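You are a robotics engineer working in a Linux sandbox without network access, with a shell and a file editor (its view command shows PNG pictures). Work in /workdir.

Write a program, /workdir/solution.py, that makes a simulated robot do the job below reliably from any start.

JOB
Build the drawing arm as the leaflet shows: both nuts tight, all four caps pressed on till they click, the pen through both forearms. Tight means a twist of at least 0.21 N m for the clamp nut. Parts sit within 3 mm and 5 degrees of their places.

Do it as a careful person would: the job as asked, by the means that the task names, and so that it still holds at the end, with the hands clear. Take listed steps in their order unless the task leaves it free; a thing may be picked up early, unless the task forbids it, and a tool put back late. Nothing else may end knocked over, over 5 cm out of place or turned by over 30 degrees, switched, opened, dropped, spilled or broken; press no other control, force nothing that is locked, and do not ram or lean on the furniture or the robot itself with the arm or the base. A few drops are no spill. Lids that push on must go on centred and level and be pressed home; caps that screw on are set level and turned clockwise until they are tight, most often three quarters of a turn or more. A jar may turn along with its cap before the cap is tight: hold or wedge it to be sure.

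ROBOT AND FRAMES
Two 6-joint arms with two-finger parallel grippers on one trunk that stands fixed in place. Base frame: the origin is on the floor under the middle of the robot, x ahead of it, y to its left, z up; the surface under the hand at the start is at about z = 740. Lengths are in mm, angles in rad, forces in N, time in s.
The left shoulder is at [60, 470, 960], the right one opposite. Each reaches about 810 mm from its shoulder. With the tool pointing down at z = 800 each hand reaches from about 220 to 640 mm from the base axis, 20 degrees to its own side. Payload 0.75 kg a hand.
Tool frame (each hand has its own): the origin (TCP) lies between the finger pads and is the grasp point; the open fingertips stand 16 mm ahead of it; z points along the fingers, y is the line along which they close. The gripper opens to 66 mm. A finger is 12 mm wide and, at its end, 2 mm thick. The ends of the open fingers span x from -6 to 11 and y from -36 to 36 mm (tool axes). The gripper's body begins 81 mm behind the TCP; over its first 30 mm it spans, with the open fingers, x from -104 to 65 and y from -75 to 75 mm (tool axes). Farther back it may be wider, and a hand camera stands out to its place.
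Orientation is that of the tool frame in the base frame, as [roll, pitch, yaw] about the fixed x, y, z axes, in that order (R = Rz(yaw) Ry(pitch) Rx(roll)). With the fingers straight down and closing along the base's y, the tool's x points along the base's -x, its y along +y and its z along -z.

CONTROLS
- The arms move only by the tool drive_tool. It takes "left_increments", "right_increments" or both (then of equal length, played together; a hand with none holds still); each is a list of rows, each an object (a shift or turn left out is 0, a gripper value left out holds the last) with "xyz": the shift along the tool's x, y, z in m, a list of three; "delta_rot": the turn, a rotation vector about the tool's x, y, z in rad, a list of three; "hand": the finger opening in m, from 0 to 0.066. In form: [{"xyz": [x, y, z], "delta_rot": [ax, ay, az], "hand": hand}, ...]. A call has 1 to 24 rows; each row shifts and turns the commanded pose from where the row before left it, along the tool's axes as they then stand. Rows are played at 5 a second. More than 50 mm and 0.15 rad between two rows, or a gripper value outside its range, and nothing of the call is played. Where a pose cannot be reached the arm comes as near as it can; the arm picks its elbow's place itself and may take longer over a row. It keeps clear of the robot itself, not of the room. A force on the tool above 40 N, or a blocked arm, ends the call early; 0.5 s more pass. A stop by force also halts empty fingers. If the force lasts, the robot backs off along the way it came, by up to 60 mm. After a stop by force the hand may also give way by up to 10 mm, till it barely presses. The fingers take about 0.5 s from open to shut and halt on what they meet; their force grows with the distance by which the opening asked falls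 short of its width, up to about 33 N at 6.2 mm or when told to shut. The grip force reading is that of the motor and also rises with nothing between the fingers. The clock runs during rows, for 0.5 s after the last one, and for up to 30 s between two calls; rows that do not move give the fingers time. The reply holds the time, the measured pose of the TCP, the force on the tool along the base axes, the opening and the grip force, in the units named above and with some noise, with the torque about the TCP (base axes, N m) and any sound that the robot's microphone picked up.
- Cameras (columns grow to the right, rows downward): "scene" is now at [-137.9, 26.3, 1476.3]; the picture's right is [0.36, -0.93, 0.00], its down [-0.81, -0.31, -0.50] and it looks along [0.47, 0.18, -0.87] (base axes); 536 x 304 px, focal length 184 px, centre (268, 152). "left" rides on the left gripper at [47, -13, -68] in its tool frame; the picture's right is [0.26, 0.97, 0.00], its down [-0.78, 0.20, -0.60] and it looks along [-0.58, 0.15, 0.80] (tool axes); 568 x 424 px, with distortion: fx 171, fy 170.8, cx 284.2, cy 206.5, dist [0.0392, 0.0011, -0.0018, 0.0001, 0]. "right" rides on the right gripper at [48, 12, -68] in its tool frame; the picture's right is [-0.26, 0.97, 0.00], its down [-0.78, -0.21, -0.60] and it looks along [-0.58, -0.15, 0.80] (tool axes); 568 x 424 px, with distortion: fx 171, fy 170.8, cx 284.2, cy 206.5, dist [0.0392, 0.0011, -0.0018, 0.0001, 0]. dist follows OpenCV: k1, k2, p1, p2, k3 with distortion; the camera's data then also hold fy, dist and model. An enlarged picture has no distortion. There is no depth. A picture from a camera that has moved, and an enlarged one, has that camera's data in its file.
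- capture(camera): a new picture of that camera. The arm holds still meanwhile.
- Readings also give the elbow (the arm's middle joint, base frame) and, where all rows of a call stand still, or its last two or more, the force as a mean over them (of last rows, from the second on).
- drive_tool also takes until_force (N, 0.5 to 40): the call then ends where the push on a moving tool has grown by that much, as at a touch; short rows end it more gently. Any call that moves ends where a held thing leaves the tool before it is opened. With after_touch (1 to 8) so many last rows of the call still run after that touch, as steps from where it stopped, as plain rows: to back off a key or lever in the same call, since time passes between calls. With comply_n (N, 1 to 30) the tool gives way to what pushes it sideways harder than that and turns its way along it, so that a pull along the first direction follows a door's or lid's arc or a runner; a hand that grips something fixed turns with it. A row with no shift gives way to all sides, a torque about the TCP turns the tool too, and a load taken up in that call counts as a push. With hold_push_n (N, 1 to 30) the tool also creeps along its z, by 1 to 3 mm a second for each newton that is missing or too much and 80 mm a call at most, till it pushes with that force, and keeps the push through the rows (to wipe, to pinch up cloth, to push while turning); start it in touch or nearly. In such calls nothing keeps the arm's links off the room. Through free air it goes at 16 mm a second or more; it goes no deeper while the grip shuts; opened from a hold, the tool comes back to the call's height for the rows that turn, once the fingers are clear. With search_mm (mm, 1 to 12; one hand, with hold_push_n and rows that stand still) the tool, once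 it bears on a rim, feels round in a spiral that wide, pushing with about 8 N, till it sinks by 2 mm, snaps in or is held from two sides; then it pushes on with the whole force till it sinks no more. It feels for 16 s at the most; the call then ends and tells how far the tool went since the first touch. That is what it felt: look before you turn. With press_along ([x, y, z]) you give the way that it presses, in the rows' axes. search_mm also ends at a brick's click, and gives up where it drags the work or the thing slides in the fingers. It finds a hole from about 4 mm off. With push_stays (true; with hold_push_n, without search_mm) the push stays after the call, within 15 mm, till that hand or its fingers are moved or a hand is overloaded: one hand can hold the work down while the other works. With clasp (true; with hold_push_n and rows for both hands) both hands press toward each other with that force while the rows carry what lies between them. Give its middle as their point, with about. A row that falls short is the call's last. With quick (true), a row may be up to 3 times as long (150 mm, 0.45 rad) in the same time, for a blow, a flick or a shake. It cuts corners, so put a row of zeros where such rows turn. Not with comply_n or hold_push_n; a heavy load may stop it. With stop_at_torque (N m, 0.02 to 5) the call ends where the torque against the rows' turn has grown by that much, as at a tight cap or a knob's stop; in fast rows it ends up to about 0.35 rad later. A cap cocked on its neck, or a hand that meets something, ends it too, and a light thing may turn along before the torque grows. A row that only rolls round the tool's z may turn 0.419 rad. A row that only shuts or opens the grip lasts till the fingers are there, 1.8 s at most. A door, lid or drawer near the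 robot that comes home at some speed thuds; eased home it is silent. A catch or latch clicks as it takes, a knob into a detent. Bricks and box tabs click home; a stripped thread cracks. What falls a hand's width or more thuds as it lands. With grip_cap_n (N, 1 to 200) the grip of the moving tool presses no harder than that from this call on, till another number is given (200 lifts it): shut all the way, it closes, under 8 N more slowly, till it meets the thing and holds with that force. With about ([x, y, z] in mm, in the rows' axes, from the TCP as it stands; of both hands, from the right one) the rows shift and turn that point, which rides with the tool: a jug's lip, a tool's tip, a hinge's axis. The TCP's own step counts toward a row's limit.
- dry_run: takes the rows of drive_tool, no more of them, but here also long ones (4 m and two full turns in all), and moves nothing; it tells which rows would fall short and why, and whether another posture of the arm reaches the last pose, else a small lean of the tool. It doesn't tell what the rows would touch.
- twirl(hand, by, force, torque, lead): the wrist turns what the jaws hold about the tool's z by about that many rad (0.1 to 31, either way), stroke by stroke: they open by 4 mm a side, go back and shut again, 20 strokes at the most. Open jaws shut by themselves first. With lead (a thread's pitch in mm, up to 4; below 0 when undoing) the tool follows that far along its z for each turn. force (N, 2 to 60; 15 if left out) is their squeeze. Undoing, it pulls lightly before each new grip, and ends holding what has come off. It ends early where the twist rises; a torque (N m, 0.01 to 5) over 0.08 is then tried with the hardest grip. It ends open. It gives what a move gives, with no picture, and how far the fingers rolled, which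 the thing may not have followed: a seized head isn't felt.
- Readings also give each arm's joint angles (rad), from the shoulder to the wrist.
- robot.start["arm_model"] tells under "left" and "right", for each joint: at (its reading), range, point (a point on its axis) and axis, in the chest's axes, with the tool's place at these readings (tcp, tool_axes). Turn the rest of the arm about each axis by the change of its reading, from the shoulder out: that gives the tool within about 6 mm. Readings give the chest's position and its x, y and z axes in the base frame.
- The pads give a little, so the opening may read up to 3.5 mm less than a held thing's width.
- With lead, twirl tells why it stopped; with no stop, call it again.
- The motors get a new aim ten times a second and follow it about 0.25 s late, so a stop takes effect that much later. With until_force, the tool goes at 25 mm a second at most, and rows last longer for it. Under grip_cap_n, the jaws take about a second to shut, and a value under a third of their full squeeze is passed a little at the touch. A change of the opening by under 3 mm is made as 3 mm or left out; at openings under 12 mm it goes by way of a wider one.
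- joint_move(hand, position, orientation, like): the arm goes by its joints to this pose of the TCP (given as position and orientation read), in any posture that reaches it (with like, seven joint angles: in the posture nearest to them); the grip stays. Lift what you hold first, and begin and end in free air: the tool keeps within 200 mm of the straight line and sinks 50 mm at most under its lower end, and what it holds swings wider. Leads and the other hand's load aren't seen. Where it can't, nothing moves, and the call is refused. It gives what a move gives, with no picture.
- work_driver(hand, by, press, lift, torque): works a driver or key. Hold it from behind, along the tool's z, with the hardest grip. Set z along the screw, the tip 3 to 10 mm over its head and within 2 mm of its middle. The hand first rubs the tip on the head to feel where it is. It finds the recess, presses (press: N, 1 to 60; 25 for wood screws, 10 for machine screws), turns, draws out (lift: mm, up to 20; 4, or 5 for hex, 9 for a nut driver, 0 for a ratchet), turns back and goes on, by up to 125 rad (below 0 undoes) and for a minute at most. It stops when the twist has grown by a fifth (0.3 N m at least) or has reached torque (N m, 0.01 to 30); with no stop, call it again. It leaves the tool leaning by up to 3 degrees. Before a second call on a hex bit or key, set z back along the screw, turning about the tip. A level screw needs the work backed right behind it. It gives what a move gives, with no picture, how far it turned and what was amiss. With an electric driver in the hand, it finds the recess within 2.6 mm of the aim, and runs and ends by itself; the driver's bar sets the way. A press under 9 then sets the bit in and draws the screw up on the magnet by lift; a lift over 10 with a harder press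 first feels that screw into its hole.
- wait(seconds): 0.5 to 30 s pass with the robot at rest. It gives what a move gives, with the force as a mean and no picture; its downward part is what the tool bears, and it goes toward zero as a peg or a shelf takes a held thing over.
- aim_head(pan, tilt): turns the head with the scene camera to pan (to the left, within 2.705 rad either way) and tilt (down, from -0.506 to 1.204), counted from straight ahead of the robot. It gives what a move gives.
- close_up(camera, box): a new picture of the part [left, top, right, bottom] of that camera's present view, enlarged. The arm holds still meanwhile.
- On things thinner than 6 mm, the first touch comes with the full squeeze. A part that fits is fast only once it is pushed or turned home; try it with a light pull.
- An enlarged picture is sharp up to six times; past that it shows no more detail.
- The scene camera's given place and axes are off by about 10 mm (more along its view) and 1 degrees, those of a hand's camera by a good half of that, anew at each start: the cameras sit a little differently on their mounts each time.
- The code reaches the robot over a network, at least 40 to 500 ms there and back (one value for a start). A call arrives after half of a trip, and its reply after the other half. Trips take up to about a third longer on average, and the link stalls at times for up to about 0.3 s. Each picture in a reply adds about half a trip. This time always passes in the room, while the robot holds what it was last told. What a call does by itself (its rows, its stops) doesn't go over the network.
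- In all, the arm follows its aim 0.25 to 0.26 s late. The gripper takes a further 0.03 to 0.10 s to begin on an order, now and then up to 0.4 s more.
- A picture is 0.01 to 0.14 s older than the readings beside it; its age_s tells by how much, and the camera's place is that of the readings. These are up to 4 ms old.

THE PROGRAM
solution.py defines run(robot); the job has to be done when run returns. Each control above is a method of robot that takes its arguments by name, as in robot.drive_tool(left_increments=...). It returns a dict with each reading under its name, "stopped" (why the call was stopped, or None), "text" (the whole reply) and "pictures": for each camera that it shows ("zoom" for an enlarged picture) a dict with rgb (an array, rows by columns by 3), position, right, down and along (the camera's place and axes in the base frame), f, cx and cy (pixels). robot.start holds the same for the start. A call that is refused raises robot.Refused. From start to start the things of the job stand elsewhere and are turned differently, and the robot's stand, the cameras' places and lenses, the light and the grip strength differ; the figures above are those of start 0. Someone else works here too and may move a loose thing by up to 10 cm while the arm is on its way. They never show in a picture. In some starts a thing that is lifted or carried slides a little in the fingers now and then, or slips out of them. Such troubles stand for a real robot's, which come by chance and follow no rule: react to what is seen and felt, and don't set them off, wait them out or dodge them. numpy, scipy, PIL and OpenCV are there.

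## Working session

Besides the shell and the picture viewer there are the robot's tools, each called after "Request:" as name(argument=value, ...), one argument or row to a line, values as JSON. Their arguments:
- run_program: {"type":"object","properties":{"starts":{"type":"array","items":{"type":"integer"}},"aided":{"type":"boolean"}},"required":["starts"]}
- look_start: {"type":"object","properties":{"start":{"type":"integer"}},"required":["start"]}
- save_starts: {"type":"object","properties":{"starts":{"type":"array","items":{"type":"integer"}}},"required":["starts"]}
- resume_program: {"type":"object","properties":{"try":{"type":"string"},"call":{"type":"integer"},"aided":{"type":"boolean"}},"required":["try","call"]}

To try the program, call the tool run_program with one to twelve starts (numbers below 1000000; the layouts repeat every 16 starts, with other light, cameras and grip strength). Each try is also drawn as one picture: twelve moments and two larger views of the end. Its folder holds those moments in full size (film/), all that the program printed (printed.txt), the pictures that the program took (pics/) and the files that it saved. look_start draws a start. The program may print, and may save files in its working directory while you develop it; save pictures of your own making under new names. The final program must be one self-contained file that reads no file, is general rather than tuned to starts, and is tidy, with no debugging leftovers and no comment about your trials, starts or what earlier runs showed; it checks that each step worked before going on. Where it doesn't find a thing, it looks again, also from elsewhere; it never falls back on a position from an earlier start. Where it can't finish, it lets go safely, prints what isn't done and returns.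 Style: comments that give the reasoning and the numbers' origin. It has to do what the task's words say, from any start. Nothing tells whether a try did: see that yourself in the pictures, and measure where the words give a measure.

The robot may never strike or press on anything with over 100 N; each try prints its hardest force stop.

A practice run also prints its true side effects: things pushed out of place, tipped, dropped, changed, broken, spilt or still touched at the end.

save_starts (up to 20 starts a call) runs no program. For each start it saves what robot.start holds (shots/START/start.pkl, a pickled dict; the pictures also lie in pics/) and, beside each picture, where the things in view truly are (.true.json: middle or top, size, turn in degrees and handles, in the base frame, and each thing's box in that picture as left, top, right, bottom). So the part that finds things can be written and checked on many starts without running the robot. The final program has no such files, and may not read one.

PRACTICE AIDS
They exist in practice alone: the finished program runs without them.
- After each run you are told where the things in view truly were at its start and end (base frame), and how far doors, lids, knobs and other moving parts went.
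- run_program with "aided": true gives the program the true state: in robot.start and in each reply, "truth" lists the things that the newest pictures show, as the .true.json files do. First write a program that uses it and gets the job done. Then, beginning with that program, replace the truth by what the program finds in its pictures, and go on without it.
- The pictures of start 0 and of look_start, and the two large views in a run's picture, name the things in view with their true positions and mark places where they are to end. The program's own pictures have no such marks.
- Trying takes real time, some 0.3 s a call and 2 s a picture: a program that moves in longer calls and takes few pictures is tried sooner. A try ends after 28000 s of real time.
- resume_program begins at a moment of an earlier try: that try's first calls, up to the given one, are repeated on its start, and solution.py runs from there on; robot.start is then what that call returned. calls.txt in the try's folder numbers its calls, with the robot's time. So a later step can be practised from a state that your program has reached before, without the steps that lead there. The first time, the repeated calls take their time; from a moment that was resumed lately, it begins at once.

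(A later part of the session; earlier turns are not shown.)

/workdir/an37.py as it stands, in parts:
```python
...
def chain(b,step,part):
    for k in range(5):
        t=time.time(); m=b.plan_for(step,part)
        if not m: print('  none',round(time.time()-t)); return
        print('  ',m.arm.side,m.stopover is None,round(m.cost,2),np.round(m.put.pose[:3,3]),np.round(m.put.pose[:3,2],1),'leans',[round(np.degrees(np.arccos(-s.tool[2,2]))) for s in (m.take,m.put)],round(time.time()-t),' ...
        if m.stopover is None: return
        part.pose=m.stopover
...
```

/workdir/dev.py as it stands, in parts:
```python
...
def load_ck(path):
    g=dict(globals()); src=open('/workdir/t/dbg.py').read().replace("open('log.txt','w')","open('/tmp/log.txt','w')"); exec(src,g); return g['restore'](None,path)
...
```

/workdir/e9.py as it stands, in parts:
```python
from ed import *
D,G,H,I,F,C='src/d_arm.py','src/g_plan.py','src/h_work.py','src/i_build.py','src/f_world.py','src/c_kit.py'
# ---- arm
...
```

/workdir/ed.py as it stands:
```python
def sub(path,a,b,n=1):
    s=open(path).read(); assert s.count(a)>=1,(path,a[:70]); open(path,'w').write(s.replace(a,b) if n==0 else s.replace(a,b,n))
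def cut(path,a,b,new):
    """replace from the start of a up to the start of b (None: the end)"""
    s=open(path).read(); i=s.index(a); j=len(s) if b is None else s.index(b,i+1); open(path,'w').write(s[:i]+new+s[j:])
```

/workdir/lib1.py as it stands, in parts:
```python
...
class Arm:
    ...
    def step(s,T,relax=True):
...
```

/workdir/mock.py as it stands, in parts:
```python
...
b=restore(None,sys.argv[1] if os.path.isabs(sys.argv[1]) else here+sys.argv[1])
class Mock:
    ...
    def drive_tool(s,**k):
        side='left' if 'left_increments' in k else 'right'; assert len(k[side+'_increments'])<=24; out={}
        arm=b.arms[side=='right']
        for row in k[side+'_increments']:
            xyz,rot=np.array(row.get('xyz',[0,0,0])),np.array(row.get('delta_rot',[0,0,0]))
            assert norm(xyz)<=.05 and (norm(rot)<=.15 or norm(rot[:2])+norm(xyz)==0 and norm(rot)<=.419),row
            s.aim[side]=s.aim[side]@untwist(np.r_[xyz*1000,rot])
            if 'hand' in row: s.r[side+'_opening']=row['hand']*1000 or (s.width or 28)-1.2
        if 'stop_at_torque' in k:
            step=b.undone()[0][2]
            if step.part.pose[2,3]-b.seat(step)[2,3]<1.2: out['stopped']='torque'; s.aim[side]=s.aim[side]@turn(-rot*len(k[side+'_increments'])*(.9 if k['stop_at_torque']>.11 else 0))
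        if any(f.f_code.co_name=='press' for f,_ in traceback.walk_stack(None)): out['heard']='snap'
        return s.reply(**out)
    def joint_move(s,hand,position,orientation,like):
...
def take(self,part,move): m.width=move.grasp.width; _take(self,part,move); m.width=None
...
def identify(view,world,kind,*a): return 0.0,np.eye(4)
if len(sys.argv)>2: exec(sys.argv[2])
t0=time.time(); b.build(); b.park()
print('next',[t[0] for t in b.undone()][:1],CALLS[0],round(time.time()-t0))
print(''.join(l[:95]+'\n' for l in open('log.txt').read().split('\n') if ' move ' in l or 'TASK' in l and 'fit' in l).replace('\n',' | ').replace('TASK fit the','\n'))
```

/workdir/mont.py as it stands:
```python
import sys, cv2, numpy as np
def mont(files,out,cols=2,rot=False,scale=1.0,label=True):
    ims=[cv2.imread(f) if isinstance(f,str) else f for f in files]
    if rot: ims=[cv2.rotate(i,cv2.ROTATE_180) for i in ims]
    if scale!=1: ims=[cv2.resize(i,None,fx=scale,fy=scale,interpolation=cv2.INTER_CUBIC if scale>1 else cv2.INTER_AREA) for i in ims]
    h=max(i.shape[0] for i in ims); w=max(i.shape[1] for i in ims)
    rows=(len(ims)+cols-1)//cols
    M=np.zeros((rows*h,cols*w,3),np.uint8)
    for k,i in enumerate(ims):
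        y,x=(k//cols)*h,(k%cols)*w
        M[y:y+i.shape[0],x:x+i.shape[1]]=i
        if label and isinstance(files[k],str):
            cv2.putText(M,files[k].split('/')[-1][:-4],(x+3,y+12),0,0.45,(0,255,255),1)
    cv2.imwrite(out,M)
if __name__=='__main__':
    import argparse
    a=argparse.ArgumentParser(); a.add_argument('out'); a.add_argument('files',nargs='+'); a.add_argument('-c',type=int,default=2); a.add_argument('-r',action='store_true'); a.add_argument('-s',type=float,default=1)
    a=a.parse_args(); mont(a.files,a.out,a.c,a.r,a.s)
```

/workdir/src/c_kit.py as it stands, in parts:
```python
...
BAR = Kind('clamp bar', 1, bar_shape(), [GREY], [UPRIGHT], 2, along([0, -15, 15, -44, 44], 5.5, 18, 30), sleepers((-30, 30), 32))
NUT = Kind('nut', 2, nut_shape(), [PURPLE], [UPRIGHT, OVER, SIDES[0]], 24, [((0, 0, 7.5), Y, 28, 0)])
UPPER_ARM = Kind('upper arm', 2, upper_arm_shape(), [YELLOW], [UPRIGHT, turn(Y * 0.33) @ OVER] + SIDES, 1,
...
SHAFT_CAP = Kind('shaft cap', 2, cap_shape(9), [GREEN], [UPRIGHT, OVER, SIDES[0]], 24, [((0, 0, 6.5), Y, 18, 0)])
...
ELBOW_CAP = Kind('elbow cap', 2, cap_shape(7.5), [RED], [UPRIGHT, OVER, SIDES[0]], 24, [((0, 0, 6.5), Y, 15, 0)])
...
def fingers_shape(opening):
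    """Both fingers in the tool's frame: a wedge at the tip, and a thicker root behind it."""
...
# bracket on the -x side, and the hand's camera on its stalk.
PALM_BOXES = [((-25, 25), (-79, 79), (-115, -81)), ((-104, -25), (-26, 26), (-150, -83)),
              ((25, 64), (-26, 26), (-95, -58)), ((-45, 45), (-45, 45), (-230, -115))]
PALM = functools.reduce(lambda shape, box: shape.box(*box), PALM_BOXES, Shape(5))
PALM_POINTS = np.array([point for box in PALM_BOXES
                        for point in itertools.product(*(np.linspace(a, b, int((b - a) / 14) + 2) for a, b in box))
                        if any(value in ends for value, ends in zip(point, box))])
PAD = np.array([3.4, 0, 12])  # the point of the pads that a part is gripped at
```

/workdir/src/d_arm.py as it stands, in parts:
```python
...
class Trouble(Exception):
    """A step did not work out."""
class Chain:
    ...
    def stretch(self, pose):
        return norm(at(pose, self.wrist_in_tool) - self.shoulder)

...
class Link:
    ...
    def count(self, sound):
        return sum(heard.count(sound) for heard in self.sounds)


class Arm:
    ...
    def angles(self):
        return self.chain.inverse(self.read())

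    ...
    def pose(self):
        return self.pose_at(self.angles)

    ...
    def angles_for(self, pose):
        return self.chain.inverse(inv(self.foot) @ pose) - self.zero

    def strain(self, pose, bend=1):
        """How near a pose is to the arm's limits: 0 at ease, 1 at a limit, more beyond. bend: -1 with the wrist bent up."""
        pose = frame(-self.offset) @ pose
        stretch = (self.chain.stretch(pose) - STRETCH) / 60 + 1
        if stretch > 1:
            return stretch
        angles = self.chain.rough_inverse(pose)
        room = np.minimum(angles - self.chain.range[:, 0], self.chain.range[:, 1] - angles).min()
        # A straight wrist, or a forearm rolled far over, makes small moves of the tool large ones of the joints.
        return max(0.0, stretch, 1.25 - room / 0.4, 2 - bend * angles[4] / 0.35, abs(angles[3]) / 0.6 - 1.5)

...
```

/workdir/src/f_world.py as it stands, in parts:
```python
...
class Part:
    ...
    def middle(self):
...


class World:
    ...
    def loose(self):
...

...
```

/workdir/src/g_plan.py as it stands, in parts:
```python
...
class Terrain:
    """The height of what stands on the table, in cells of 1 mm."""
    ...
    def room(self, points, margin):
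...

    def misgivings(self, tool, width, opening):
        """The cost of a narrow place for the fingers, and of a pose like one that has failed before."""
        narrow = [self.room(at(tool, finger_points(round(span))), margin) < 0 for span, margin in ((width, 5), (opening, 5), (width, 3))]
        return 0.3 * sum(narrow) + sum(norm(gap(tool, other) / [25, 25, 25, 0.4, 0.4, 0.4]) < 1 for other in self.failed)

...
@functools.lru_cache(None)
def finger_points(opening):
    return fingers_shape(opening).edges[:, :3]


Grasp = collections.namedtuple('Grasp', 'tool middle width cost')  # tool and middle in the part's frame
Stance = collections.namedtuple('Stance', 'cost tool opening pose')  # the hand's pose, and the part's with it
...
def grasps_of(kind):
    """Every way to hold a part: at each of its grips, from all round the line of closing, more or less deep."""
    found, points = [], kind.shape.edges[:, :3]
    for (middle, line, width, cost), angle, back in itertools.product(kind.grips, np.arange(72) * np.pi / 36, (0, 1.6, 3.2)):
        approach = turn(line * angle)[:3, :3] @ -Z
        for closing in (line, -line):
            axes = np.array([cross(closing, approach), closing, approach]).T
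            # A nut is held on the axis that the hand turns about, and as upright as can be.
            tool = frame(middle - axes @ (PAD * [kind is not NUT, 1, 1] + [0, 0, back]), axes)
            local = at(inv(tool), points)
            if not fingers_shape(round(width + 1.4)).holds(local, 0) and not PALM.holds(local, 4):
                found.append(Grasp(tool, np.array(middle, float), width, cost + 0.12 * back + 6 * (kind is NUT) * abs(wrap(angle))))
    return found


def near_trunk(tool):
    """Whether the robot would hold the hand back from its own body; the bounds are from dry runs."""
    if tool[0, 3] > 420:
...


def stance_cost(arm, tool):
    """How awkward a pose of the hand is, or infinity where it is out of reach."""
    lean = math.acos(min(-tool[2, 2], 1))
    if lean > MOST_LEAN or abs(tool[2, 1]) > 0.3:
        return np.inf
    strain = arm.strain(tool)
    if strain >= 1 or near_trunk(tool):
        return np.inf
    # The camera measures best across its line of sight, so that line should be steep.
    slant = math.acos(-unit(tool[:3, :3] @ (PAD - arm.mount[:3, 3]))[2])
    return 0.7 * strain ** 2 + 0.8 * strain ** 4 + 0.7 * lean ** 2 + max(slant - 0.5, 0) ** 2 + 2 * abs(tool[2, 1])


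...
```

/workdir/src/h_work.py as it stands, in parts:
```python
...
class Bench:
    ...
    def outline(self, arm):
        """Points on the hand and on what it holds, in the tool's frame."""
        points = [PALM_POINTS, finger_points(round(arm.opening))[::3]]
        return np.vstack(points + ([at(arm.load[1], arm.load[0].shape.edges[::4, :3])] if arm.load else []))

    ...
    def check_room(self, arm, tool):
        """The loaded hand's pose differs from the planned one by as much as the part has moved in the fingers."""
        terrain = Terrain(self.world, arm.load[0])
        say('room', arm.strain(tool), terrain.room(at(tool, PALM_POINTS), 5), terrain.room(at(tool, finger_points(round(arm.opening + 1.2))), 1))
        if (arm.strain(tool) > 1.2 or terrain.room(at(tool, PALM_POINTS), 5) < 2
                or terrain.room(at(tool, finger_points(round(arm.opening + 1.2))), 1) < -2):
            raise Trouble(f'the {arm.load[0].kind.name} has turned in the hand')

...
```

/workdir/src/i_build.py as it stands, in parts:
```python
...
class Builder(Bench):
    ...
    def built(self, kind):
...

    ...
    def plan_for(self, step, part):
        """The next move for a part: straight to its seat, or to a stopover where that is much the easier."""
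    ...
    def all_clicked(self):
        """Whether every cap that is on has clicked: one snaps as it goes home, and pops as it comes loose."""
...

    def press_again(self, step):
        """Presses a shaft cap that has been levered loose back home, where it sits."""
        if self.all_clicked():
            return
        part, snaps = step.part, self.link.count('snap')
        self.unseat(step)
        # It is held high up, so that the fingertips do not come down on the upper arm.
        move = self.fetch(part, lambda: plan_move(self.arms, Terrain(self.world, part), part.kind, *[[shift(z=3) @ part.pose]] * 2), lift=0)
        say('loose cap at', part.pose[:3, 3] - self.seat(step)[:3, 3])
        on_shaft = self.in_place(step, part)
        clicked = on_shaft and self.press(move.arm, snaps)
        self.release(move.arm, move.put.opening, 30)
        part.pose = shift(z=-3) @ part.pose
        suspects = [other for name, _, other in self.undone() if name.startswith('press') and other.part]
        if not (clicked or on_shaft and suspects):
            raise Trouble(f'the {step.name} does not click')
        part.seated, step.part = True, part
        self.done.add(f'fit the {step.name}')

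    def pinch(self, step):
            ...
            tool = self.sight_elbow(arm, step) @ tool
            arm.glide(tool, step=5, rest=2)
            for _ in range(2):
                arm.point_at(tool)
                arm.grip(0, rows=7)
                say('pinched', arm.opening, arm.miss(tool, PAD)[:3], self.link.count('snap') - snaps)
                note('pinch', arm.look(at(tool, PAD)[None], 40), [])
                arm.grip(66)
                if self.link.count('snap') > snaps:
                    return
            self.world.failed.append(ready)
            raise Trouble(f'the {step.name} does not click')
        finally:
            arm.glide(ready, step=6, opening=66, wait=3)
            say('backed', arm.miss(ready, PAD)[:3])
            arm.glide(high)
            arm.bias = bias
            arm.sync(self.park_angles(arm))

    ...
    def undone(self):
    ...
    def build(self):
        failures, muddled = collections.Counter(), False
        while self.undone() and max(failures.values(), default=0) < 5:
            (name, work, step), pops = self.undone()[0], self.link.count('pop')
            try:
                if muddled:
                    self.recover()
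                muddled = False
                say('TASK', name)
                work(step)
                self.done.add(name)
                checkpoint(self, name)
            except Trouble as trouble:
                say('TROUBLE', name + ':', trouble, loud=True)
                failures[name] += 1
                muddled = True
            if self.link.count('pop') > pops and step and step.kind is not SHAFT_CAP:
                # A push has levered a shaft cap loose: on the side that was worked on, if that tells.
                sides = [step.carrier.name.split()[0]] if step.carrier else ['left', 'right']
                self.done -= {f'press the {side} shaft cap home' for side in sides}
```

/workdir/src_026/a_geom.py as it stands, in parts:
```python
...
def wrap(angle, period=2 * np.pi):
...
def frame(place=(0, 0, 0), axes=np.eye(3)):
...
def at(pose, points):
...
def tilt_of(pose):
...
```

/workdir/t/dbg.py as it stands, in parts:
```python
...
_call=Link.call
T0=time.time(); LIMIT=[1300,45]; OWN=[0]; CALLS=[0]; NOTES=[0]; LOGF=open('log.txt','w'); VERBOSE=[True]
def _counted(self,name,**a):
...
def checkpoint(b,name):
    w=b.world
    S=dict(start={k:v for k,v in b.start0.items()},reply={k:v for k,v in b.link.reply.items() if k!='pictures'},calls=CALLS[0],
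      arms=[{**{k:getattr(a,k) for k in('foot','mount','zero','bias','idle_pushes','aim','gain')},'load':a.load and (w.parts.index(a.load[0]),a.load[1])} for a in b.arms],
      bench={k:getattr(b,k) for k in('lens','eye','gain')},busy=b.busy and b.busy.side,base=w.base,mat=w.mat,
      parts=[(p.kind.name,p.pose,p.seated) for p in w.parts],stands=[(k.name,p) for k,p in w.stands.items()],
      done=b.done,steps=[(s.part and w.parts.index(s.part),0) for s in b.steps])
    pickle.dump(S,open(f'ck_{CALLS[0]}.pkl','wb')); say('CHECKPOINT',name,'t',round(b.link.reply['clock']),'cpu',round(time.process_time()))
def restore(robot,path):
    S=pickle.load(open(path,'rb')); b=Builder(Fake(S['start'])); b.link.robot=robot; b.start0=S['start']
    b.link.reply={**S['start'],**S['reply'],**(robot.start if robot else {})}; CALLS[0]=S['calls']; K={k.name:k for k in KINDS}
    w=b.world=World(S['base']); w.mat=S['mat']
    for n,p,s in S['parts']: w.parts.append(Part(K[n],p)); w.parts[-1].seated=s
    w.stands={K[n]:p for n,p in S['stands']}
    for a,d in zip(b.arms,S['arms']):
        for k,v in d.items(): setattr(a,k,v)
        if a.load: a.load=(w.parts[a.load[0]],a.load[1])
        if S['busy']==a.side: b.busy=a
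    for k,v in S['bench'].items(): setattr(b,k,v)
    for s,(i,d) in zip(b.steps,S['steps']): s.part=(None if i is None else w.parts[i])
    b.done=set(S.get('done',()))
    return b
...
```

```bash
cd /workdir && cat src/b_vision.py build.py ed.py dev.py | head -300; ls runs | tail -15
```

```text
# ----------------------------------------------------------------------------------------------
# Pictures, and fitting shapes to the edges in them.
# ----------------------------------------------------------------------------------------------

class View:
    """One enlarged (so undistorted) picture with its camera's pose."""

    def __init__(self, picture, gain=1.0):
        self.rgb, self.gain = picture['rgb'], gain
        self.f, self.centre = picture['f'], np.array([picture['cx'], picture['cy']])
        self.size = np.array(self.rgb.shape[1::-1])
        self.pose = camera_pose(picture)
        self.smooth = cv2.GaussianBlur(self.rgb.astype(np.float32), (0, 0), 0.8)
        self.blockers = []  # (shape, pose, margin) of what rides with the camera
        self.responses = {}

    def pixels(self, points):
        """Pixel places of points given in the camera's frame."""
        return self.centre + self.f * points[..., :2] / np.maximum(points[..., 2:], 1.0)

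    def project(self, points):
        return self.pixels(at(inv(self.pose), points))

    def rays(self, pixel):
        pixel = np.asarray(pixel, float)
        return np.concatenate([(pixel - self.centre) / self.f, np.ones_like(pixel[..., :1])], -1) @ self.pose[:3, :3].T

    def shows(self, pixel, shape, pose):
        """Which pixels look at a shape."""
        eye = self.pose[:3, 3]
        return shape.hides(at(inv(pose), eye + 3000 * self.rays(pixel)), at(inv(pose), eye), 0)

    def on_level(self, pixel, height):
        """Where the rays through these pixels meet a level plane."""
        way = self.rays(pixel)
        return self.pose[:3, 3] + way * (height - self.pose[2, 3]) / way[..., 2:]

    def inside(self, pixel, margin=3):
        return ((pixel > margin) & (pixel < self.size - 1 - margin)).all(-1)

    def sample(self, pixel, image=None):
        pixel = pixel.astype(np.float32)
        return cv2.remap(self.smooth if image is None else image, pixel[..., 0], pixel[..., 1],
                         cv2.INTER_LINEAR, borderMode=cv2.BORDER_REPLICATE)

    def hsv(self):
        return cv2.cvtColor((self.smooth * self.gain / 255).astype(np.float32), cv2.COLOR_RGB2HSV)

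    def painted(self, *paints):
        """Which pixels show one of these paints."""
        if paints not in self.responses:
            hue, saturation, value = np.moveaxis(self.hsv, 2, 0)
            self.responses[paints] = np.any([((hue - h0) % 360 <= h1 - h0) & (saturation >= s0) & (saturation <= s1)
                                             & (value >= v0) & (value <= v1)
                                             for h0, h1, s0, s1, v0, v1 in paints], 0).astype(np.uint8)
        return self.responses[paints]


def camera_pose(picture):
    axes = np.array([picture['right'], picture['down'], picture['along']]).T
    return frame(picture['position'], Rotation.from_matrix(axes).as_matrix())


def edge_samples(view, shape, pose, blockers=()):
    """Visible edge samples: points in the shape's frame, pixels, outward pixel normals, outline flags."""
    to_camera = inv(view.pose) @ pose
    point, tangent, outline = shape.seen_edges(inv(to_camera)[:3, 3])
    seen = at(to_camera, point)
    pixel = view.pixels(seen)
    along = view.pixels(at(to_camera, point + 0.1 * tangent)) - pixel
    # An edge that points nearly at the camera is too short in the picture to be measured.
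    keep = view.inside(pixel) & (seen[:, 2] > 10) & (np.linalg.norm(along, axis=1) > 0.025 * view.f / seen[:, 2])
    for other, other_pose, margin in [*view.blockers, *blockers]:
        index = np.flatnonzero(keep)
        keep[index] = ~other.hides(at(inv(other_pose) @ pose, point[index]),
                                   at(inv(other_pose), view.pose[:3, 3]), margin)
    normal = unit(along[:, ::-1] * [-1, 1])
    return point[keep], pixel[keep], normal[keep], outline[keep]


def edge_candidates(view, pixel, normal, reach):
    """The four clearest colour steps along each normal: their offsets (px) and strengths (0 to 1)."""
    offsets = np.arange(-reach - 2, reach + 3, 1.0)
    line = pixel[:, None] + offsets[:, None] * normal[:, None]
    side = normal[:, None, ::-1] * [1, -1]
    colour = sum(view.sample(line + k * side) for k in (-1.5, 0, 1.5)) / 3
    step = np.linalg.norm(colour[:, 2:] - colour[:, :-2], axis=2)
    # Steps in a dark place are smaller, so they are measured against the brightness there.
    contrast = step / (colour[:, 1:-1].mean(2) + 40)
    a, b, c = step[:, :-2], step[:, 1:-1], step[:, 2:]
    peak = (b > a) & (b >= c)
    strength = np.where(peak, contrast[:, 1:-1], 0)
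    place = offsets[2:-2] + 0.5 * (a - c) / np.minimum(a - 2 * b + c, -1e-6)
    best = np.argsort(-strength, axis=1)[:, :4]
    strength = np.take_along_axis(strength, best, 1)
    return np.take_along_axis(place, best, 1), np.clip((strength - 0.03) / 0.15, 0, 1)


def fit(sights, pose, spread, reaches=(8, 4, 3), prior=None):
    """Refines the pose of a rigid group so that its edges lie on the pictures' edges.

    sights: (view, shape, the shape's pose in the group, blockers) for each shape and picture.
    spread: the doubt of the prior pose along and about the group's axes (mm, rad).
    Returns the pose, the share of the edge samples that found an edge within about a pixel, and
    the information (inverse covariance) of the pose in the group's axes.
    """
    prior = pose if prior is None else prior
    stiffness = np.diag(1 / np.square(np.maximum(spread, 1e-5)))
    share, hessian = 0.0, stiffness
    for reach in reaches:
        matches = []
        for view, shape, offset, blockers in sights:
            point, pixel, normal, _ = edge_samples(view, shape, pose @ offset, blockers)
            if len(point):
                matches.append((view, at(offset, point), pixel, normal) + edge_candidates(view, pixel, normal, reach))
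        if not matches:
            return pose, 0.0, stiffness
        for width in np.geomspace(max(reach / 2, 1.0), max(reach / 5, 0.6), 5):
            hessian, gradient = stiffness.copy(), stiffness @ twist(inv(pose) @ prior)
            hits = []
            for view, point, pixel, normal, place, strength in matches:
                to_camera = inv(view.pose) @ pose
                seen = at(to_camera, point)
                miss = place - ((view.pixels(seen) - pixel) * normal).sum(1, keepdims=True)
                weight = strength * np.exp(-0.5 * (miss / width) ** 2)
                hits.append(((strength > 0.05) & (np.abs(miss) < 1.3)).any(1))
                weight /= weight.sum(1, keepdims=True) + 0.15
                slope = np.c_[normal, -(normal * seen[:, :2]).sum(1) / seen[:, 2]] * view.f / seen[:, 2:]
                slope = slope @ to_camera[:3, :3]
                jacobian = np.c_[slope, np.cross(point, slope)]
                # Neighbouring samples share their errors, so each counts as if good to 2 px only.
                hessian += jacobian.T @ (jacobian * weight.sum(1, keepdims=True)) / (2 * max(width, 1)) ** 2
                gradient += jacobian.T @ (weight * miss).sum(1) / (2 * max(width, 1)) ** 2
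            pose = pose @ untwist(np.linalg.solve(hessian, gradient))
            share = float(np.concatenate(hits).mean())
    return pose, share, hessian


def edge_maps(view, step):
    """For eight directions, how clear an edge of that direction lies at or next to each pixel (0 to 1)."""
    if step not in view.responses:
        small = cv2.resize(view.smooth, None, fx=1 / step, fy=1 / step, interpolation=cv2.INTER_AREA)
        across, down = (cv2.Sobel(small, -1, *order) / 4 for order in ((1, 0), (0, 1)))
        maps = []
        for angle in np.arange(8) * np.pi / 8:
            c, s = math.cos(angle), math.sin(angle)
            response = np.linalg.norm(c * across + s * down, axis=2) - np.linalg.norm(c * down - s * across, axis=2)
            response = cv2.dilate(np.clip(response / (small.mean(2) + 40) / 0.2, 0, 1), np.ones((3, 3)))
            maps.append(np.pad(cv2.GaussianBlur(response, (0, 0), 1.2), 64))
        view.responses[step] = maps
    return view.responses[step]


def slide(view, shape, pose, reach, blockers=(), level=True):
    """Shifts a shape across the picture, by up to reach mm, to where it lies best on edges: (score, pose).

    It keeps its height, or with level false its distance from the camera.
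    """
    _, pixel, normal, _ = edge_samples(view, shape, pose, blockers)
    if len(pixel) < 10:
        return 0.0, pose
    depth = at(inv(view.pose) @ pose, shape.corners.mean(0))[2]
    step = 1 if np.ptp(pixel, axis=0).max() < 60 else 2
    n = int(np.clip(reach * view.f / depth / step, 1, 60))
    maps, every = edge_maps(view, step), len(pixel) // 300 + 1
    sector = np.round(np.arctan2(normal[:, 1], normal[:, 0]) * 8 / np.pi).astype(int) % 8
    corner = np.round((pixel + 0.5) / step - 0.5).astype(int) + 64 - n
    score = np.mean([maps[k][v:v + 2 * n + 1, u:u + 2 * n + 1] for k, (u, v) in zip(sector[::every], corner[::every])], 0)
    v, u = np.unravel_index(score.argmax(), score.shape)
    move = view.pose[:3, :2] @ [u - n, v - n] * step * depth / view.f
    sight = unit(at(pose, shape.corners.mean(0)) + move - view.pose[:3, 3])
    if level and sight[2] < -0.2:
        move -= sight * move[2] / sight[2]
    return float(score.max()), frame(move) @ pose


def stitch(pictures):
    """One picture from enlarged ones that a camera took without moving."""
    f = min(picture['f'] for picture in pictures)
    spans = np.array([(np.array([[0, 0], p['rgb'].shape[1::-1]]) - [p['cx'], p['cy']]) * f / p['f'] for p in pictures])
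    centre, size = -spans[:, 0].min(0), (spans[:, 1].max(0) - spans[:, 0].min(0)).astype(int)
    rgb = np.zeros((size[1], size[0], 3), np.uint8)
    for p in pictures:
        scale = f / p['f']
        warp = np.c_[scale * np.eye(2), centre - scale * np.array([p['cx'], p['cy']])]
        cv2.warpAffine(p['rgb'], warp, tuple(size), rgb, borderMode=cv2.BORDER_TRANSPARENT)
    return {**pictures[0], 'rgb': rgb, 'f': f, 'cx': centre[0], 'cy': centre[1]}
import sys,glob
# build.py [extra files]: src/*.py (+ a test main) -> solution.py
parts=sorted(glob.glob('src/*.py'))+sys.argv[1:]
open('solution.py','w').write('\n\n'.join(open(p).read().strip('\n')+'\n' for p in parts))
def sub(path,a,b,n=1):
    s=open(path).read(); assert s.count(a)>=1,(path,a[:70]); open(path,'w').write(s.replace(a,b) if n==0 else s.replace(a,b,n))
def cut(path,a,b,new):
    """replace from the start of a up to the start of b (None: the end)"""
    s=open(path).read(); i=s.index(a); j=len(s) if b is None else s.index(b,i+1); open(path,'w').write(s[:i]+new+s[j:])
import pickle, sys, glob
for f in sorted(glob.glob('/workdir/src/*.py')): exec(compile(open(f).read(),f,'exec'))
from mont import mont
def draw(view,items,scale=1,rot=True):
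    im=cv2.resize(view.rgb[...,::-1].copy(),None,fx=scale,fy=scale,interpolation=cv2.INTER_CUBIC)
    for it in items:
        sh,pose=it[:2]; bl=it[2] if len(it)>2 else ()
        _,px,n,o=edge_samples(view,sh,pose,bl)
        for p,oo in zip(px,o):
            q=tuple(int(round(v)) for v in (p+.5)*scale-.5)
            cv2.circle(im,q,0 if scale<2 else 1,(255,0,255) if oo else (0,0,255),-1)
    return cv2.rotate(im,cv2.ROTATE_180) if rot else im
def refine_dims(make,dims,views,poses,free,reaches=(6,4,3,2),spread=(30,30,30,.1,.1,.1),blockers=None):
    """alternate pose fit and dimension fit (numeric)"""
    dims=dict(dims)
    for reach in reaches:
        sh=make(**dims)
        poses=[fit([(v,sh,np.eye(4),())],p,spread,(reach,reach))[0] for v,p in zip(views,poses)]
        H=np.zeros((len(free)+6*len(views),)*2); g=np.zeros(len(H))
        for k,(v,p) in enumerate(zip(views,poses)):
            pt,px,n,o=edge_samples(v,sh,p)
            pl,st=edge_candidates(v,px,n,reach)
            w=st*np.exp(-.5*(pl/max(reach/3,.7))**2); w/=w.sum(1,keepdims=True)+.15
            J=np.zeros((len(pt),len(H)))
            for j,name in enumerate(free):
                d=dict(dims); d[name]+=0.02
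                pt2,px2,_,_=edge_samples(v,make(**d),p)
                from scipy.spatial import cKDTree
                dist,idx=cKDTree(pt2).query(pt)
                J[:,j]=np.where(dist<0.1,((px2[idx]-px)*n).sum(1)/0.02,0)
            for j in range(6):
                e=np.zeros(6); e[j]=1e-3 if j<3 else 1e-5
                J[:,len(free)+6*k+j]=((v.project(at(p@untwist(e),pt))-px)*n).sum(1)/e[j]
            H+=J.T@(J*w.sum(1,keepdims=True)); g+=J.T@(w*pl).sum(1)
        H+=np.diag([1.]*len(free)+list(1/np.square(spread))*len(views))
        x=np.linalg.solve(H,g)
        for j,name in enumerate(free): dims[name]+=x[j]
        poses=[p@untwist(x[len(free)+6*k:][:6]) for k,p in enumerate(poses)]
    sd=np.sqrt(np.diag(np.linalg.inv(H)))
    print(' '.join(f'{n}={dims[n]:.2f}({sd[j]*.5:.2f})' for j,n in enumerate(free)))
    return dims,poses
def coarse(v,sh,p,reach=60):
    best=None
    for sc in (0.94,0.97,1,1.03,1.06):
        c=at(p,sh.corners.mean(0)); q=frame((c-v.pose[:3,3])*(sc-1))@p
        _,px,n,o=edge_samples(v,sh,q)
        d,s=slide(v,(px,n),reach)
        z=at(inv(v.pose),at(q,sh.corners.mean(0)))[2]
        q=frame(v.pose[:3,:3]@np.r_[d*z/v.f,0])@q
        q,share=fit([(v,sh,np.eye(4),())],q,(20,20,20,.04,.04,.04))
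        if best is None or share>best[0]: best=(share,q)
    return best[1]
def defaults(make):
    import inspect
    return {k:v.default for k,v in inspect.signature(make).parameters.items()}
BOARD={**{k:(465,50) for k in(0,6,9,11)},1:(465,0),2:(465,0),3:(515,-100),4:(515,-50),5:(465,-50),14:(465,-50),7:(515,0),10:(515,0),8:(465,-100),12:(415,-100),13:(565,-150),15:(565,-50)}
import json, os
def note(*a): pass
def say(*a,**k): print(*a)
def load_ck(path):
    g=dict(globals()); src=open('/workdir/t/dbg.py').read().replace("open('log.txt','w')","open('/tmp/log.txt','w')"); exec(src,g); return g['restore'](None,path)
def pic(run,n,cam='zoom'):
    j=json.load(open(f'/workdir/runs/{run}/pics/{n:03d}_{cam}.json')); j['rgb']=cv2.imread(f'/workdir/runs/{run}/pics/{n:03d}_{cam}.png')[...,::-1].copy(); return j
def hand_view(arm,p):
    view=View(p,arm.gain); view.angles=arm.chain.inverse(view.pose@inv(arm.given_mount)); view.tool=arm.pose_at(view.angles); view.pose=view.tool@arm.mount; return view
np.set_printoptions(suppress=True,linewidth=200,precision=2)
def tw(p): return twist(p)*[1,1,1,57.3,57.3,57.3]
def pic_at(run,call):
    calls=[int(l.split()[0]) for l in open(f'/workdir/runs/{run}/calls.txt') if 'close_up' in l or 'capture' in l]
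    files=sorted((f for f in os.listdir(f'/workdir/runs/{run}/pics') if f.endswith('.png') and not f.startswith('000')),key=lambda f:int(f.split('_')[0]))
    n,cam=files[calls.index(call)][:-4].split('_'); return pic(run,int(n),cam)
def ck_before(run,call):
    ns=[int(f.split('ck_')[1][:-4]) for f in glob.glob(f'/workdir/runs/{run}/ck_*.pkl')]
    return load_ck(f'/workdir/runs/{run}/ck_{max(n for n in ns if n<=call)}.pkl')
def view_at(run,call,b=None):
    b=b or ck_before(run,call); p=pic_at(run,call)
    R=pickle.load(open(f'/workdir/runs/{run}/rec.pkl','rb')); side=[r for r in R if r[0]<call][-1][1]
    arm=b.arms[side=='right']; return b,arm,hand_view(arm,p)
def survey_at(run,call,b):
    L=[l for l in open(f'/workdir/runs/{run}/calls.txt')]
    calls=[int(l.split()[0]) for l in L if 'close_up' in l or 'capture' in l]
    files=sorted((f for f in os.listdir(f'/workdir/runs/{run}/pics') if f.endswith('.json') and not f.startswith('000')),key=lambda f:int(f.split('_')[0]))
    sc=[c for c,f in zip(calls,files) if json.load(open(f'/workdir/runs/{run}/pics/'+f))['position'][2]>1350]
    first=min(c for c in sc if c>=call); cs=[first]
    while cs[-1]+1 in sc: cs.append(cs[-1]+1)
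    v=View(stitch([pic_at(run,c) for c in cs])); v.pose,v.gain=b.eye,b.gain; return v
025_start4
025_start7
026_start16
026_start17
026_start18
026_start19
026_start20
026_start21
026_start23
026_start24
026_start25
026_start26
026_start29
026_start44
027_start0
```

```bash
cd /workdir && cat > e10.py <<'EOF'
from ed import *
sub('src/c_kit.py','''PALM_BOXES = [((-25, 25), (-79, 79), (-115, -81)), ((-104, -25), (-26, 26), (-150, -83)),
              ((25, 64), (-26, 26), (-95, -58)), ((-45, 45), (-45, 45), (-230, -115))]''',
'''PALM_BOXES = [((-34, 34), (-79, 79), (-115, -80)), ((-104, -25), (-26, 26), (-150, -83)),
              ((25, 64), (-26, 26), (-95, -58)), ((-45, 45), (-45, 45), (-230, -88))]''')
sub('src/g_plan.py','''def finger_points(opening):
    return fingers_shape(opening).edges[:, :3]
''','''def finger_points(opening):
    """Points on the fingers, and round the carriages at their roots, which reach 30 mm farther out."""
    roots = [(x, side * (opening / 2 + y), z) for x in (-20, -7, 6, 19, 31) for y in (20, 30) for z in (-50, -65, -80) for side in (1, -1)]
    return np.vstack([fingers_shape(opening).edges[:, :3], roots])
''')
sub('src/g_plan.py','''        return 0.3 * sum(narrow) +''','''        narrow.append(self.room(at(tool, PALM_POINTS), 18) < 0)
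        return 0.3 * sum(narrow) +''')
sub('src/g_plan.py','''    if strain >= 1 or near_trunk(tool):''','''    if strain >= 1.15 or near_trunk(tool):''')
sub('src/g_plan.py','''    return 0.7 * strain ** 2 + 0.8 * strain ** 4 + 0.7''','''    return 0.7 * strain ** 2 + 0.8 * strain ** 4 + 20 * max(strain - 1, 0) + 0.7''')
sub('src/d_arm.py','''        if stretch > 1:
            return stretch''','''        if stretch > 1.2:
            return stretch''')
sub('src/d_arm.py','1.25 - room / 0.4,','1.3 - room / 0.35,')
sub('src/h_work.py','if (arm.strain(tool) > 1.2 or','if (arm.strain(tool) > 1.22 or')
sub('src/h_work.py','points = [PALM_POINTS, finger_points(round(arm.opening))[::3]]','points = [PALM_POINTS, finger_points(round(arm.opening))[::-3]]')
# pops
cut('src/i_build.py','''            if self.link.count('pop') > pops and step''',None,'''            if self.link.count('pop') > pops:  # a push has levered some cap loose
                self.done -= {name for name, _, _ in self.tasks if name.startswith('press')}
''')
sub('src/i_build.py','''        if self.all_clicked():
            return
        part, snaps''','''        if self.all_clicked() or not step.part:
            return
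        part, snaps''')
sub('src/i_build.py','''        suspects = [other for name, _, other in self.undone() if name.startswith('press') and other.part]
        if not (clicked or on_shaft and suspects):''','''        if not (clicked or on_shaft and self.suspects(step)):''')
sub('src/i_build.py','''    def press_again(self, step):''','''    def suspects(self, step):
        """The other caps that are on and may be the loose one."""
        return [other for name, _, other in self.undone() if name.startswith('press') and other.part and other is not step]

    def press_again(self, step):''')
sub('src/i_build.py','''                if self.link.count('snap') > snaps:
                    return
            self.world.failed.append(ready)
            raise Trouble(f'the {step.name} does not click')
''','''                if self.link.count('snap') > snaps:
                    return
            if not self.suspects(step):
                self.world.failed.append(ready)
                raise Trouble(f'the {step.name} does not click')
''')
sub('mock.py','''        if any(f.f_code.co_name=='press' for f,_ in traceback.walk_stack(None)): out['heard']='snap'
''','''        names=[f.f_code.co_name for f,_ in traceback.walk_stack(None)]
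        if ('press' in names and not b.link.count('snap')-b.link.count('pop')>len(b.built(SHAFT_CAP)+b.built(ELBOW_CAP))) or 'pinch' in names and k[side+'_increments'][0].get('hand')==0: out['heard']='snap'
''')
sub('mock.py','''if len(sys.argv)>2''','''b.link.sounds=['snap']*len(b.built(SHAFT_CAP)+b.built(ELBOW_CAP))
if len(sys.argv)>2''')
sub('mock.py',"if ' move ' in l or","if ' move ' in l or ' pinch ' in l and '[' in l or")
sub('t/dbg.py','LIMIT=[1300,45]','LIMIT=[1500,68]')
sub('t/dbg.py','done=b.done,','done=b.done,sounds=b.link.sounds,')
sub('t/dbg.py',"b.done=set(S.get('done',()))","b.done=set(S.get('done',())); b.link.sounds=list(S.get('sounds',()))")
EOF
python3 e10.py && ls runs/026_start44/ck_* runs/026_start29/ck_* | tr '\n' ' '; grep CHECKPOINT runs/026_start44/log.txt | cut -c1-70
```

```text
runs/026_start29/ck_156.pkl runs/026_start29/ck_206.pkl runs/026_start29/ck_234.pkl runs/026_start29/ck_261.pkl runs/026_start29/ck_290.pkl runs/026_start29/ck_56.pkl runs/026_start44/ck_136.pkl runs/026_start44/ck_181.pkl runs/026_start44/ck_210.pkl runs/026_start44/ck_234.pkl runs/026_start44/ck_265.pkl runs/026_start44/ck_292.pkl runs/026_start44/ck_368.pkl runs/026_start44/ck_392.pkl runs/026_start44/ck_457.pkl runs/026_start44/ck_481.pkl runs/026_start44/ck_502.pkl runs/026_start44/ck_546.pkl runs/026_start44/ck_599.pkl runs/026_start44/ck_61.pkl runs/026_start44/ck_627.pkl runs/026_start44/ck_664.pkl runs/026_start44/ck_702.pkl runs/026_start44/ck_731.pkl runs/026_start44/ck_762.pkl runs/026_start44/ck_791.pkl runs/026_start44/ck_826.pkl runs/026_start44/ck_843.pkl runs/026_start44/ck_873.pkl runs/026_start44/ck_886.pkl runs/026_start44/ck_924.pkl 61 CHECKPOINT set up t 113 cpu 36
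136 CHECKPOINT bring the base within reach t 366 cpu 126
181 CHECKPOINT fit the left servo t 485 cpu 149
210 CHECKPOINT fit the right servo t 551 cpu 154
234 CHECKPOINT fit the slate t 605 cpu 157
265 CHECKPOINT fit the clamp bar t 670 cpu 163
292 CHECKPOINT fit the left nut t 734 cpu 168
368 CHECKPOINT run the left nut down t 896 cpu 171
392 CHECKPOINT fit the right nut t 943 cpu 176
457 CHECKPOINT run the right nut down t 1094 cpu 178
481 CHECKPOINT tighten the right nut t 1160 cpu 178
502 CHECKPOINT tighten the left nut t 1200 cpu 179
546 CHECKPOINT fit the left upper arm t 1293 cpu 185
599 CHECKPOINT fit the right upper arm t 1413 cpu 194
627 CHECKPOINT fit the left shaft cap t 1464 cpu 197
664 CHECKPOINT fit the right shaft cap t 1556 cpu 207
702 CHECKPOINT fit the right ring t 1620 cpu 211
731 CHECKPOINT fit the footed forearm t 1672 cpu 214
762 CHECKPOINT fit the left ring t 1735 cpu 217
791 CHECKPOINT fit the plain forearm t 1796 cpu 220
826 CHECKPOINT fit the left elbow cap t 1859 cpu 223
843 CHECKPOINT press the left shaft cap home t 1901 cpu 229
873 CHECKPOINT fit the right elbow cap t 1960 cpu 235
886 CHECKPOINT press the right shaft cap home t 1990 cpu 240
924 CHECKPOINT fit the pen t 2064 cpu 249
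```

```bash
cd /workdir && (time python3 mock.py runs/026_start29/ck_290.pkl) 2>&1 | tail -40
```

```text
301 TROUBLE fit the left nut: no way was found to take the nut
313 TROUBLE fit the left nut: no way was found to take the nut
326 TROUBLE fit the left nut: no way was found to take the nut
338 TROUBLE fit the left nut: no way was found to take the nut
351 TROUBLE fit the left nut: no way was found to take the nut
next ['fit the left nut'] 353 263
290 
 left nut | 304 
 left nut | 316 
 left nut | 329 
 left nut | 341 
 left nut | 

real	4m24.178s
user	4m19.323s
sys	0m0.491s
```

```bash
cd /workdir && cat > an45.py <<'EOF'
from dev import *
b=load_ck('/workdir/runs/026_start29/ck_290.pkl'); w=b.world
for p in w.loose(): print(p.kind.name,p.middle.round(),np.degrees(tilt_of(p.pose)).round())
nut=max((p for p in w.loose() if p.kind.name=='nut'),key=lambda p:p.middle[0])
T=Terrain(w,nut); arm=b.arms[0]; print(arm.offset)
for g in grasps_of(NUT):
    best=[]
    for al in NUT.alike:
        tool=nut.pose@al@g.tool
        best.append((arm.strain(tool),T.room(at(tool,PALM_POINTS),7),T.room(at(tool,finger_points(28)),1),T.room(at(tool,finger_points(35)),2),np.degrees(np.arccos(-tool[2,2])),np.degrees(np.arcsin(tool[2,0]))))
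    m=min(best)
    if m[0]<1.4 and m[4]<54: print(np.round(m,2),round(g.cost,2))
EOF
python3 an45.py
```

```text
upper arm [587. 198. 767.] 0.0
upper arm [532. 198. 767.] 0.0
footed forearm [667. 182. 775.] 1.0
plain forearm [ 597. -404.  763.] 0.0
elbow cap [ 457. -451.  756.] 0.0
elbow cap [ 360. -456.  746.] 0.0
shaft cap [415. 180. 756.] 0.0
shaft cap [460. 195. 756.] 0.0
pen [ 674. -519.  802.] 1.0
nut [ 493. -608.  747.] 0.0
nut [657.  48. 757.] 0.0
ring [ 477. -322.  755.] 0.0
ring [ 522. -451.  755.] 0.0
[0.21 1.3  0.64]
[ 1.39 23.77  5.88  5.88 35.03 35.03] 4.05
[  1.4   23.77   2.09   2.09  35.03 -35.03] 4.05
[ 1.24 13.29  3.37  3.37 40.03 40.03] 4.19
[  1.24  19.88  -0.88  -0.88  40.03 -40.03] 4.19
[ 1.22 14.52  4.59  4.59 40.03 40.03] 4.38
[  1.23  21.11   0.35   0.35  40.03 -40.03] 4.38
[ 1.21 15.74  5.82  5.82 40.03 40.03] 4.57
[  1.21  22.33   1.57   1.57  40.03 -40.03] 4.57
[  1.24 -14.83   3.5    3.5   45.03  45.03] 4.71
[  1.24  11.65  -1.17  -1.17  45.03 -45.03] 4.71
[  1.21 -13.7    4.63   4.63  45.03  45.03] 4.9
[  1.21  12.78  -0.04  -0.04  45.03 -45.03] 4.9
[  1.19 -12.57   5.76   5.76  45.03  45.03] 5.1
[  1.19  13.91   1.09   1.09  45.03 -45.03] 5.1
[  1.19 -11.23   3.66   3.66  50.03  50.03] 5.24
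[  1.19   3.37  -1.4   -1.4   50.03 -50.03] 5.24
[  1.17 -10.21   4.69   4.69  50.03  50.03] 5.43
[  1.17   4.39  -0.37  -0.37  50.03 -50.03] 5.43
[ 1.14 -9.18  5.72  5.72 50.03 50.03] 5.62
[  1.14   5.42   0.66   0.66  50.03 -50.03] 5.62
[  1.19   3.37  -1.4   -1.4   50.03 -50.03] 5.24
[  1.19 -11.23   3.66   3.66  50.03  50.03] 5.24
[  1.17   4.39  -0.37  -0.37  50.03 -50.03] 5.43
[  1.17 -10.21   4.69   4.69  50.03  50.03] 5.43
[  1.14   5.42   0.66   0.66  50.03 -50.03] 5.62
[ 1.14 -9.18  5.72  5.72 50.03 50.03] 5.62
[  1.24  11.65  -1.17  -1.17  45.03 -45.03] 4.71
[  1.24 -14.83   3.5    3.5   45.03  45.03] 4.71
[  1.21  12.78  -0.04  -0.04  45.03 -45.03] 4.9
[  1.21 -13.7    4.63   4.63  45.03  45.03] 4.9
[  1.19  13.91   1.09   1.09  45.03 -45.03] 5.1
[  1.19 -12.57   5.76   5.76  45.03  45.03] 5.1
[  1.24  19.88  -0.88  -0.88  40.03 -40.03] 4.19
[ 1.24 13.29  3.37  3.37 40.03 40.03] 4.19
[  1.23  21.11   0.35   0.35  40.03 -40.03] 4.38
[ 1.22 14.52  4.59  4.59 40.03 40.03] 4.38
[  1.21  22.33   1.57   1.57  40.03 -40.03] 4.57
[ 1.21 15.74  5.82  5.82 40.03 40.03] 4.57
[  1.4   23.77   2.09   2.09  35.03 -35.03] 4.05
[ 1.39 23.77  5.88  5.88 35.03 35.03] 4.05
```

```bash
cd /workdir && python3 - <<'EOF'
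from ed import *
sub('src/d_arm.py','2 - bend * angles[4] / 0.35,','1.5 - bend * angles[4] / 0.6,')
EOF
(time timeout 500 python3 mock.py runs/026_start29/ck_290.pkl) 2>&1 | tail -40
```

```text
301 TROUBLE fit the left nut: no way was found to take the nut
313 TROUBLE fit the left nut: no way was found to take the nut
326 TROUBLE fit the left nut: no way was found to take the nut
338 TROUBLE fit the left nut: no way was found to take the nut
351 TROUBLE fit the left nut: no way was found to take the nut
next ['fit the left nut'] 353 290
290 
 left nut | 304 
 left nut | 316 
 left nut | 329 
 left nut | 341 
 left nut | 

real	4m50.970s
user	4m41.654s
sys	0m0.363s
```

```bash
cd /workdir && python3 an45.py | tail -n +14 | head -22; cat >> an45.py <<'EOF'
for lean in (40,45,50):
    g=[g for g in grasps_of(NUT) if abs(np.degrees(np.arccos(-g.tool[2,2]))-lean)<1][-1]
    tool=min((nut.pose@al@g.tool for al in NUT.alike),key=arm.strain)
    print(lean,arm.chain.stretch(tool),arm.angles_for(tool),arm.strain(tool))
print(arm.chain.range)
EOF
python3 an45.py | tail -9
```

```text
[0.21 1.3  0.64]
[ 1.39 23.77  5.88  5.88 35.03 35.03] 4.05
[  1.4   23.77   2.09   2.09  35.03 -35.03] 4.05
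[ 1.24 13.29  3.37  3.37 40.03 40.03] 4.19
[  1.24  19.88  -0.88  -0.88  40.03 -40.03] 4.19
[ 1.22 14.52  4.59  4.59 40.03 40.03] 4.38
[  1.23  21.11   0.35   0.35  40.03 -40.03] 4.38
[ 1.21 15.74  5.82  5.82 40.03 40.03] 4.57
[  1.21  22.33   1.57   1.57  40.03 -40.03] 4.57
[  1.24 -14.83   3.5    3.5   45.03  45.03] 4.71
[  1.24  11.65  -1.17  -1.17  45.03 -45.03] 4.71
[  1.21 -13.7    4.63   4.63  45.03  45.03] 4.9
[  1.21  12.78  -0.04  -0.04  45.03 -45.03] 4.9
[  1.19 -12.57   5.76   5.76  45.03  45.03] 5.1
[  1.19  13.91   1.09   1.09  45.03 -45.03] 5.1
[  1.14 -28.8    3.66   3.66  50.03  50.03] 5.24
[  1.14   3.37  -1.4   -1.4   50.03 -50.03] 5.24
[  1.12 -27.77   4.69   4.69  50.03  50.03] 5.43
[  1.12   4.4   -0.37  -0.37  50.03 -50.03] 5.43
[  1.09 -26.74   5.72   5.71  50.03  50.03] 5.62
[  1.09   5.43   0.66   0.66  50.03 -50.03] 5.62
[  1.14   3.37  -1.4   -1.4   50.03 -50.03] 5.24
40 596.7216927549597 [ 0.68  1.28  0.53 -0.3   0.67 -2.78] 1.206606610771642
45 581.0820126732042 [0.61 1.19 0.76 0.09 0.42 2.93] 1.188149729865575
50 569.9175700975144 [0.61 1.15 0.88 0.21 0.25 2.81] 1.09381319438207
[[-3.05  3.05]
 [-1.82  1.22]
 [ 0.03  3.11]
 [-3.05  3.05]
 [-1.83  2.2 ]
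 [-3.05  3.05]]
```

```bash
cd /workdir && python3 - <<'EOF'
from ed import *
sub('src/g_plan.py','''            # A nut is held on the axis that the hand turns about, and as upright as can be.
            tool = frame(middle - axes @ (PAD * [kind is not NUT, 1, 1] + [0, 0, back]), axes)
''','''            tool = frame(middle - axes @ (PAD + [0, 0, back]), axes)
''')
sub('src/g_plan.py','''                found.append(Grasp(tool, np.array(middle, float), width, cost + 0.12 * back + 6 * (kind is NUT) * abs(wrap(angle))))''',
'''                askew = 4 * abs(wrap(angle)) * (kind is NUT)  # a nut goes onto its stud best from an upright hand
                found.append(Grasp(tool, np.array(middle, float), width, cost + 0.12 * back + askew))''')
sub('src/c_kit.py','24, [((0, 0, 7.5), Y, 28, 0)])','24, [((0, 0, 8.5), Y, 28, 0)])')
EOF
cat > an46.py <<'EOF'
from dev import *
import time
b=load_ck('/workdir/runs/026_start29/ck_290.pkl'); w=b.world
nut=max((p for p in w.loose() if p.kind.name=='nut'),key=lambda p:p.middle[0])
t=time.time(); m=b.plan_for(b.steps[4],nut); print(time.time()-t, m and (m.cost,m.stopover is not None and m.stopover[:3,3],np.degrees(np.arccos(-m.take.tool[2,2])),m.take.opening,m.arm.angles_for(m.take.tool),m.grasp.cost))
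EOF
timeout 100 python3 an46.py; (time timeout 200 python3 mock.py runs/026_start44/ck_502.pkl) 2>&1 | tail -30
```

```text
5.13751220703125 (np.float64(11.447984469538126), array([430., 225., 750.]), np.float64(50.027409654026975), 44, array([ 0.61,  1.15,  0.86,  0.19,  0.26, -0.31]), np.float64(3.874658503988655))
next [] 827 78
502 
 left upper arm | 511 move left True 1.68 lean -10.00 [18.0 0.0 5.5] 34 34 | 527 
 right upper arm | 537 move left True 5.84 lean 30.00 [65.0 0.0 25.0] 24 24 | 553 
 left shaft cap | 564 move left True 0.24 lean 20.00 [0.0 0.0 6.5] 34 34 | 578 
 right shaft cap | 588 move left True 0.82 lean 25.00 [0.0 0.0 6.5] 34 34 | 604 
 right ring | 617 move right True 0.41 lean 3.50 [0.0 0.0 5.5] 34 34 | 634 
 footed forearm | 645 move left True 0.38 lean 0.05 [0.0 0.0 7.0] 34 34 | 663 
 left ring | 674 move right True 0.84 lean 24.22 [0.0 0.0 5.5] 34 34 | 689 
 plain forearm | 699 move right True 0.39 lean 5.03 [0.0 0.0 7.0] 34 34 | 714 
 left elbow cap | 722 move right True 0.79 lean 19.23 [0.0 0.0 6.5] 31 31 | 737 pinch left [389.2 62.5 820.6] [38.9 40.5 117.2 -43.5 -56.0 -73.6] [2.6 -9.3 -2.6] | 748 
 right elbow cap | 756 move right True 0.41 lean 9.25 [0.0 0.0 6.5] 31 31 | 770 pinch right [395.8 -103.0 821.1] [39.7 37.8 126.1 -22.6 -59.7 98.5] [4.8 8.4 -2.6] | 787 
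 pen | 796 move right True 0.01 lean 0.00 [0.0 0.0 88.0] 27 27 | 

real	1m19.427s
user	1m15.124s
sys	0m0.394s
```

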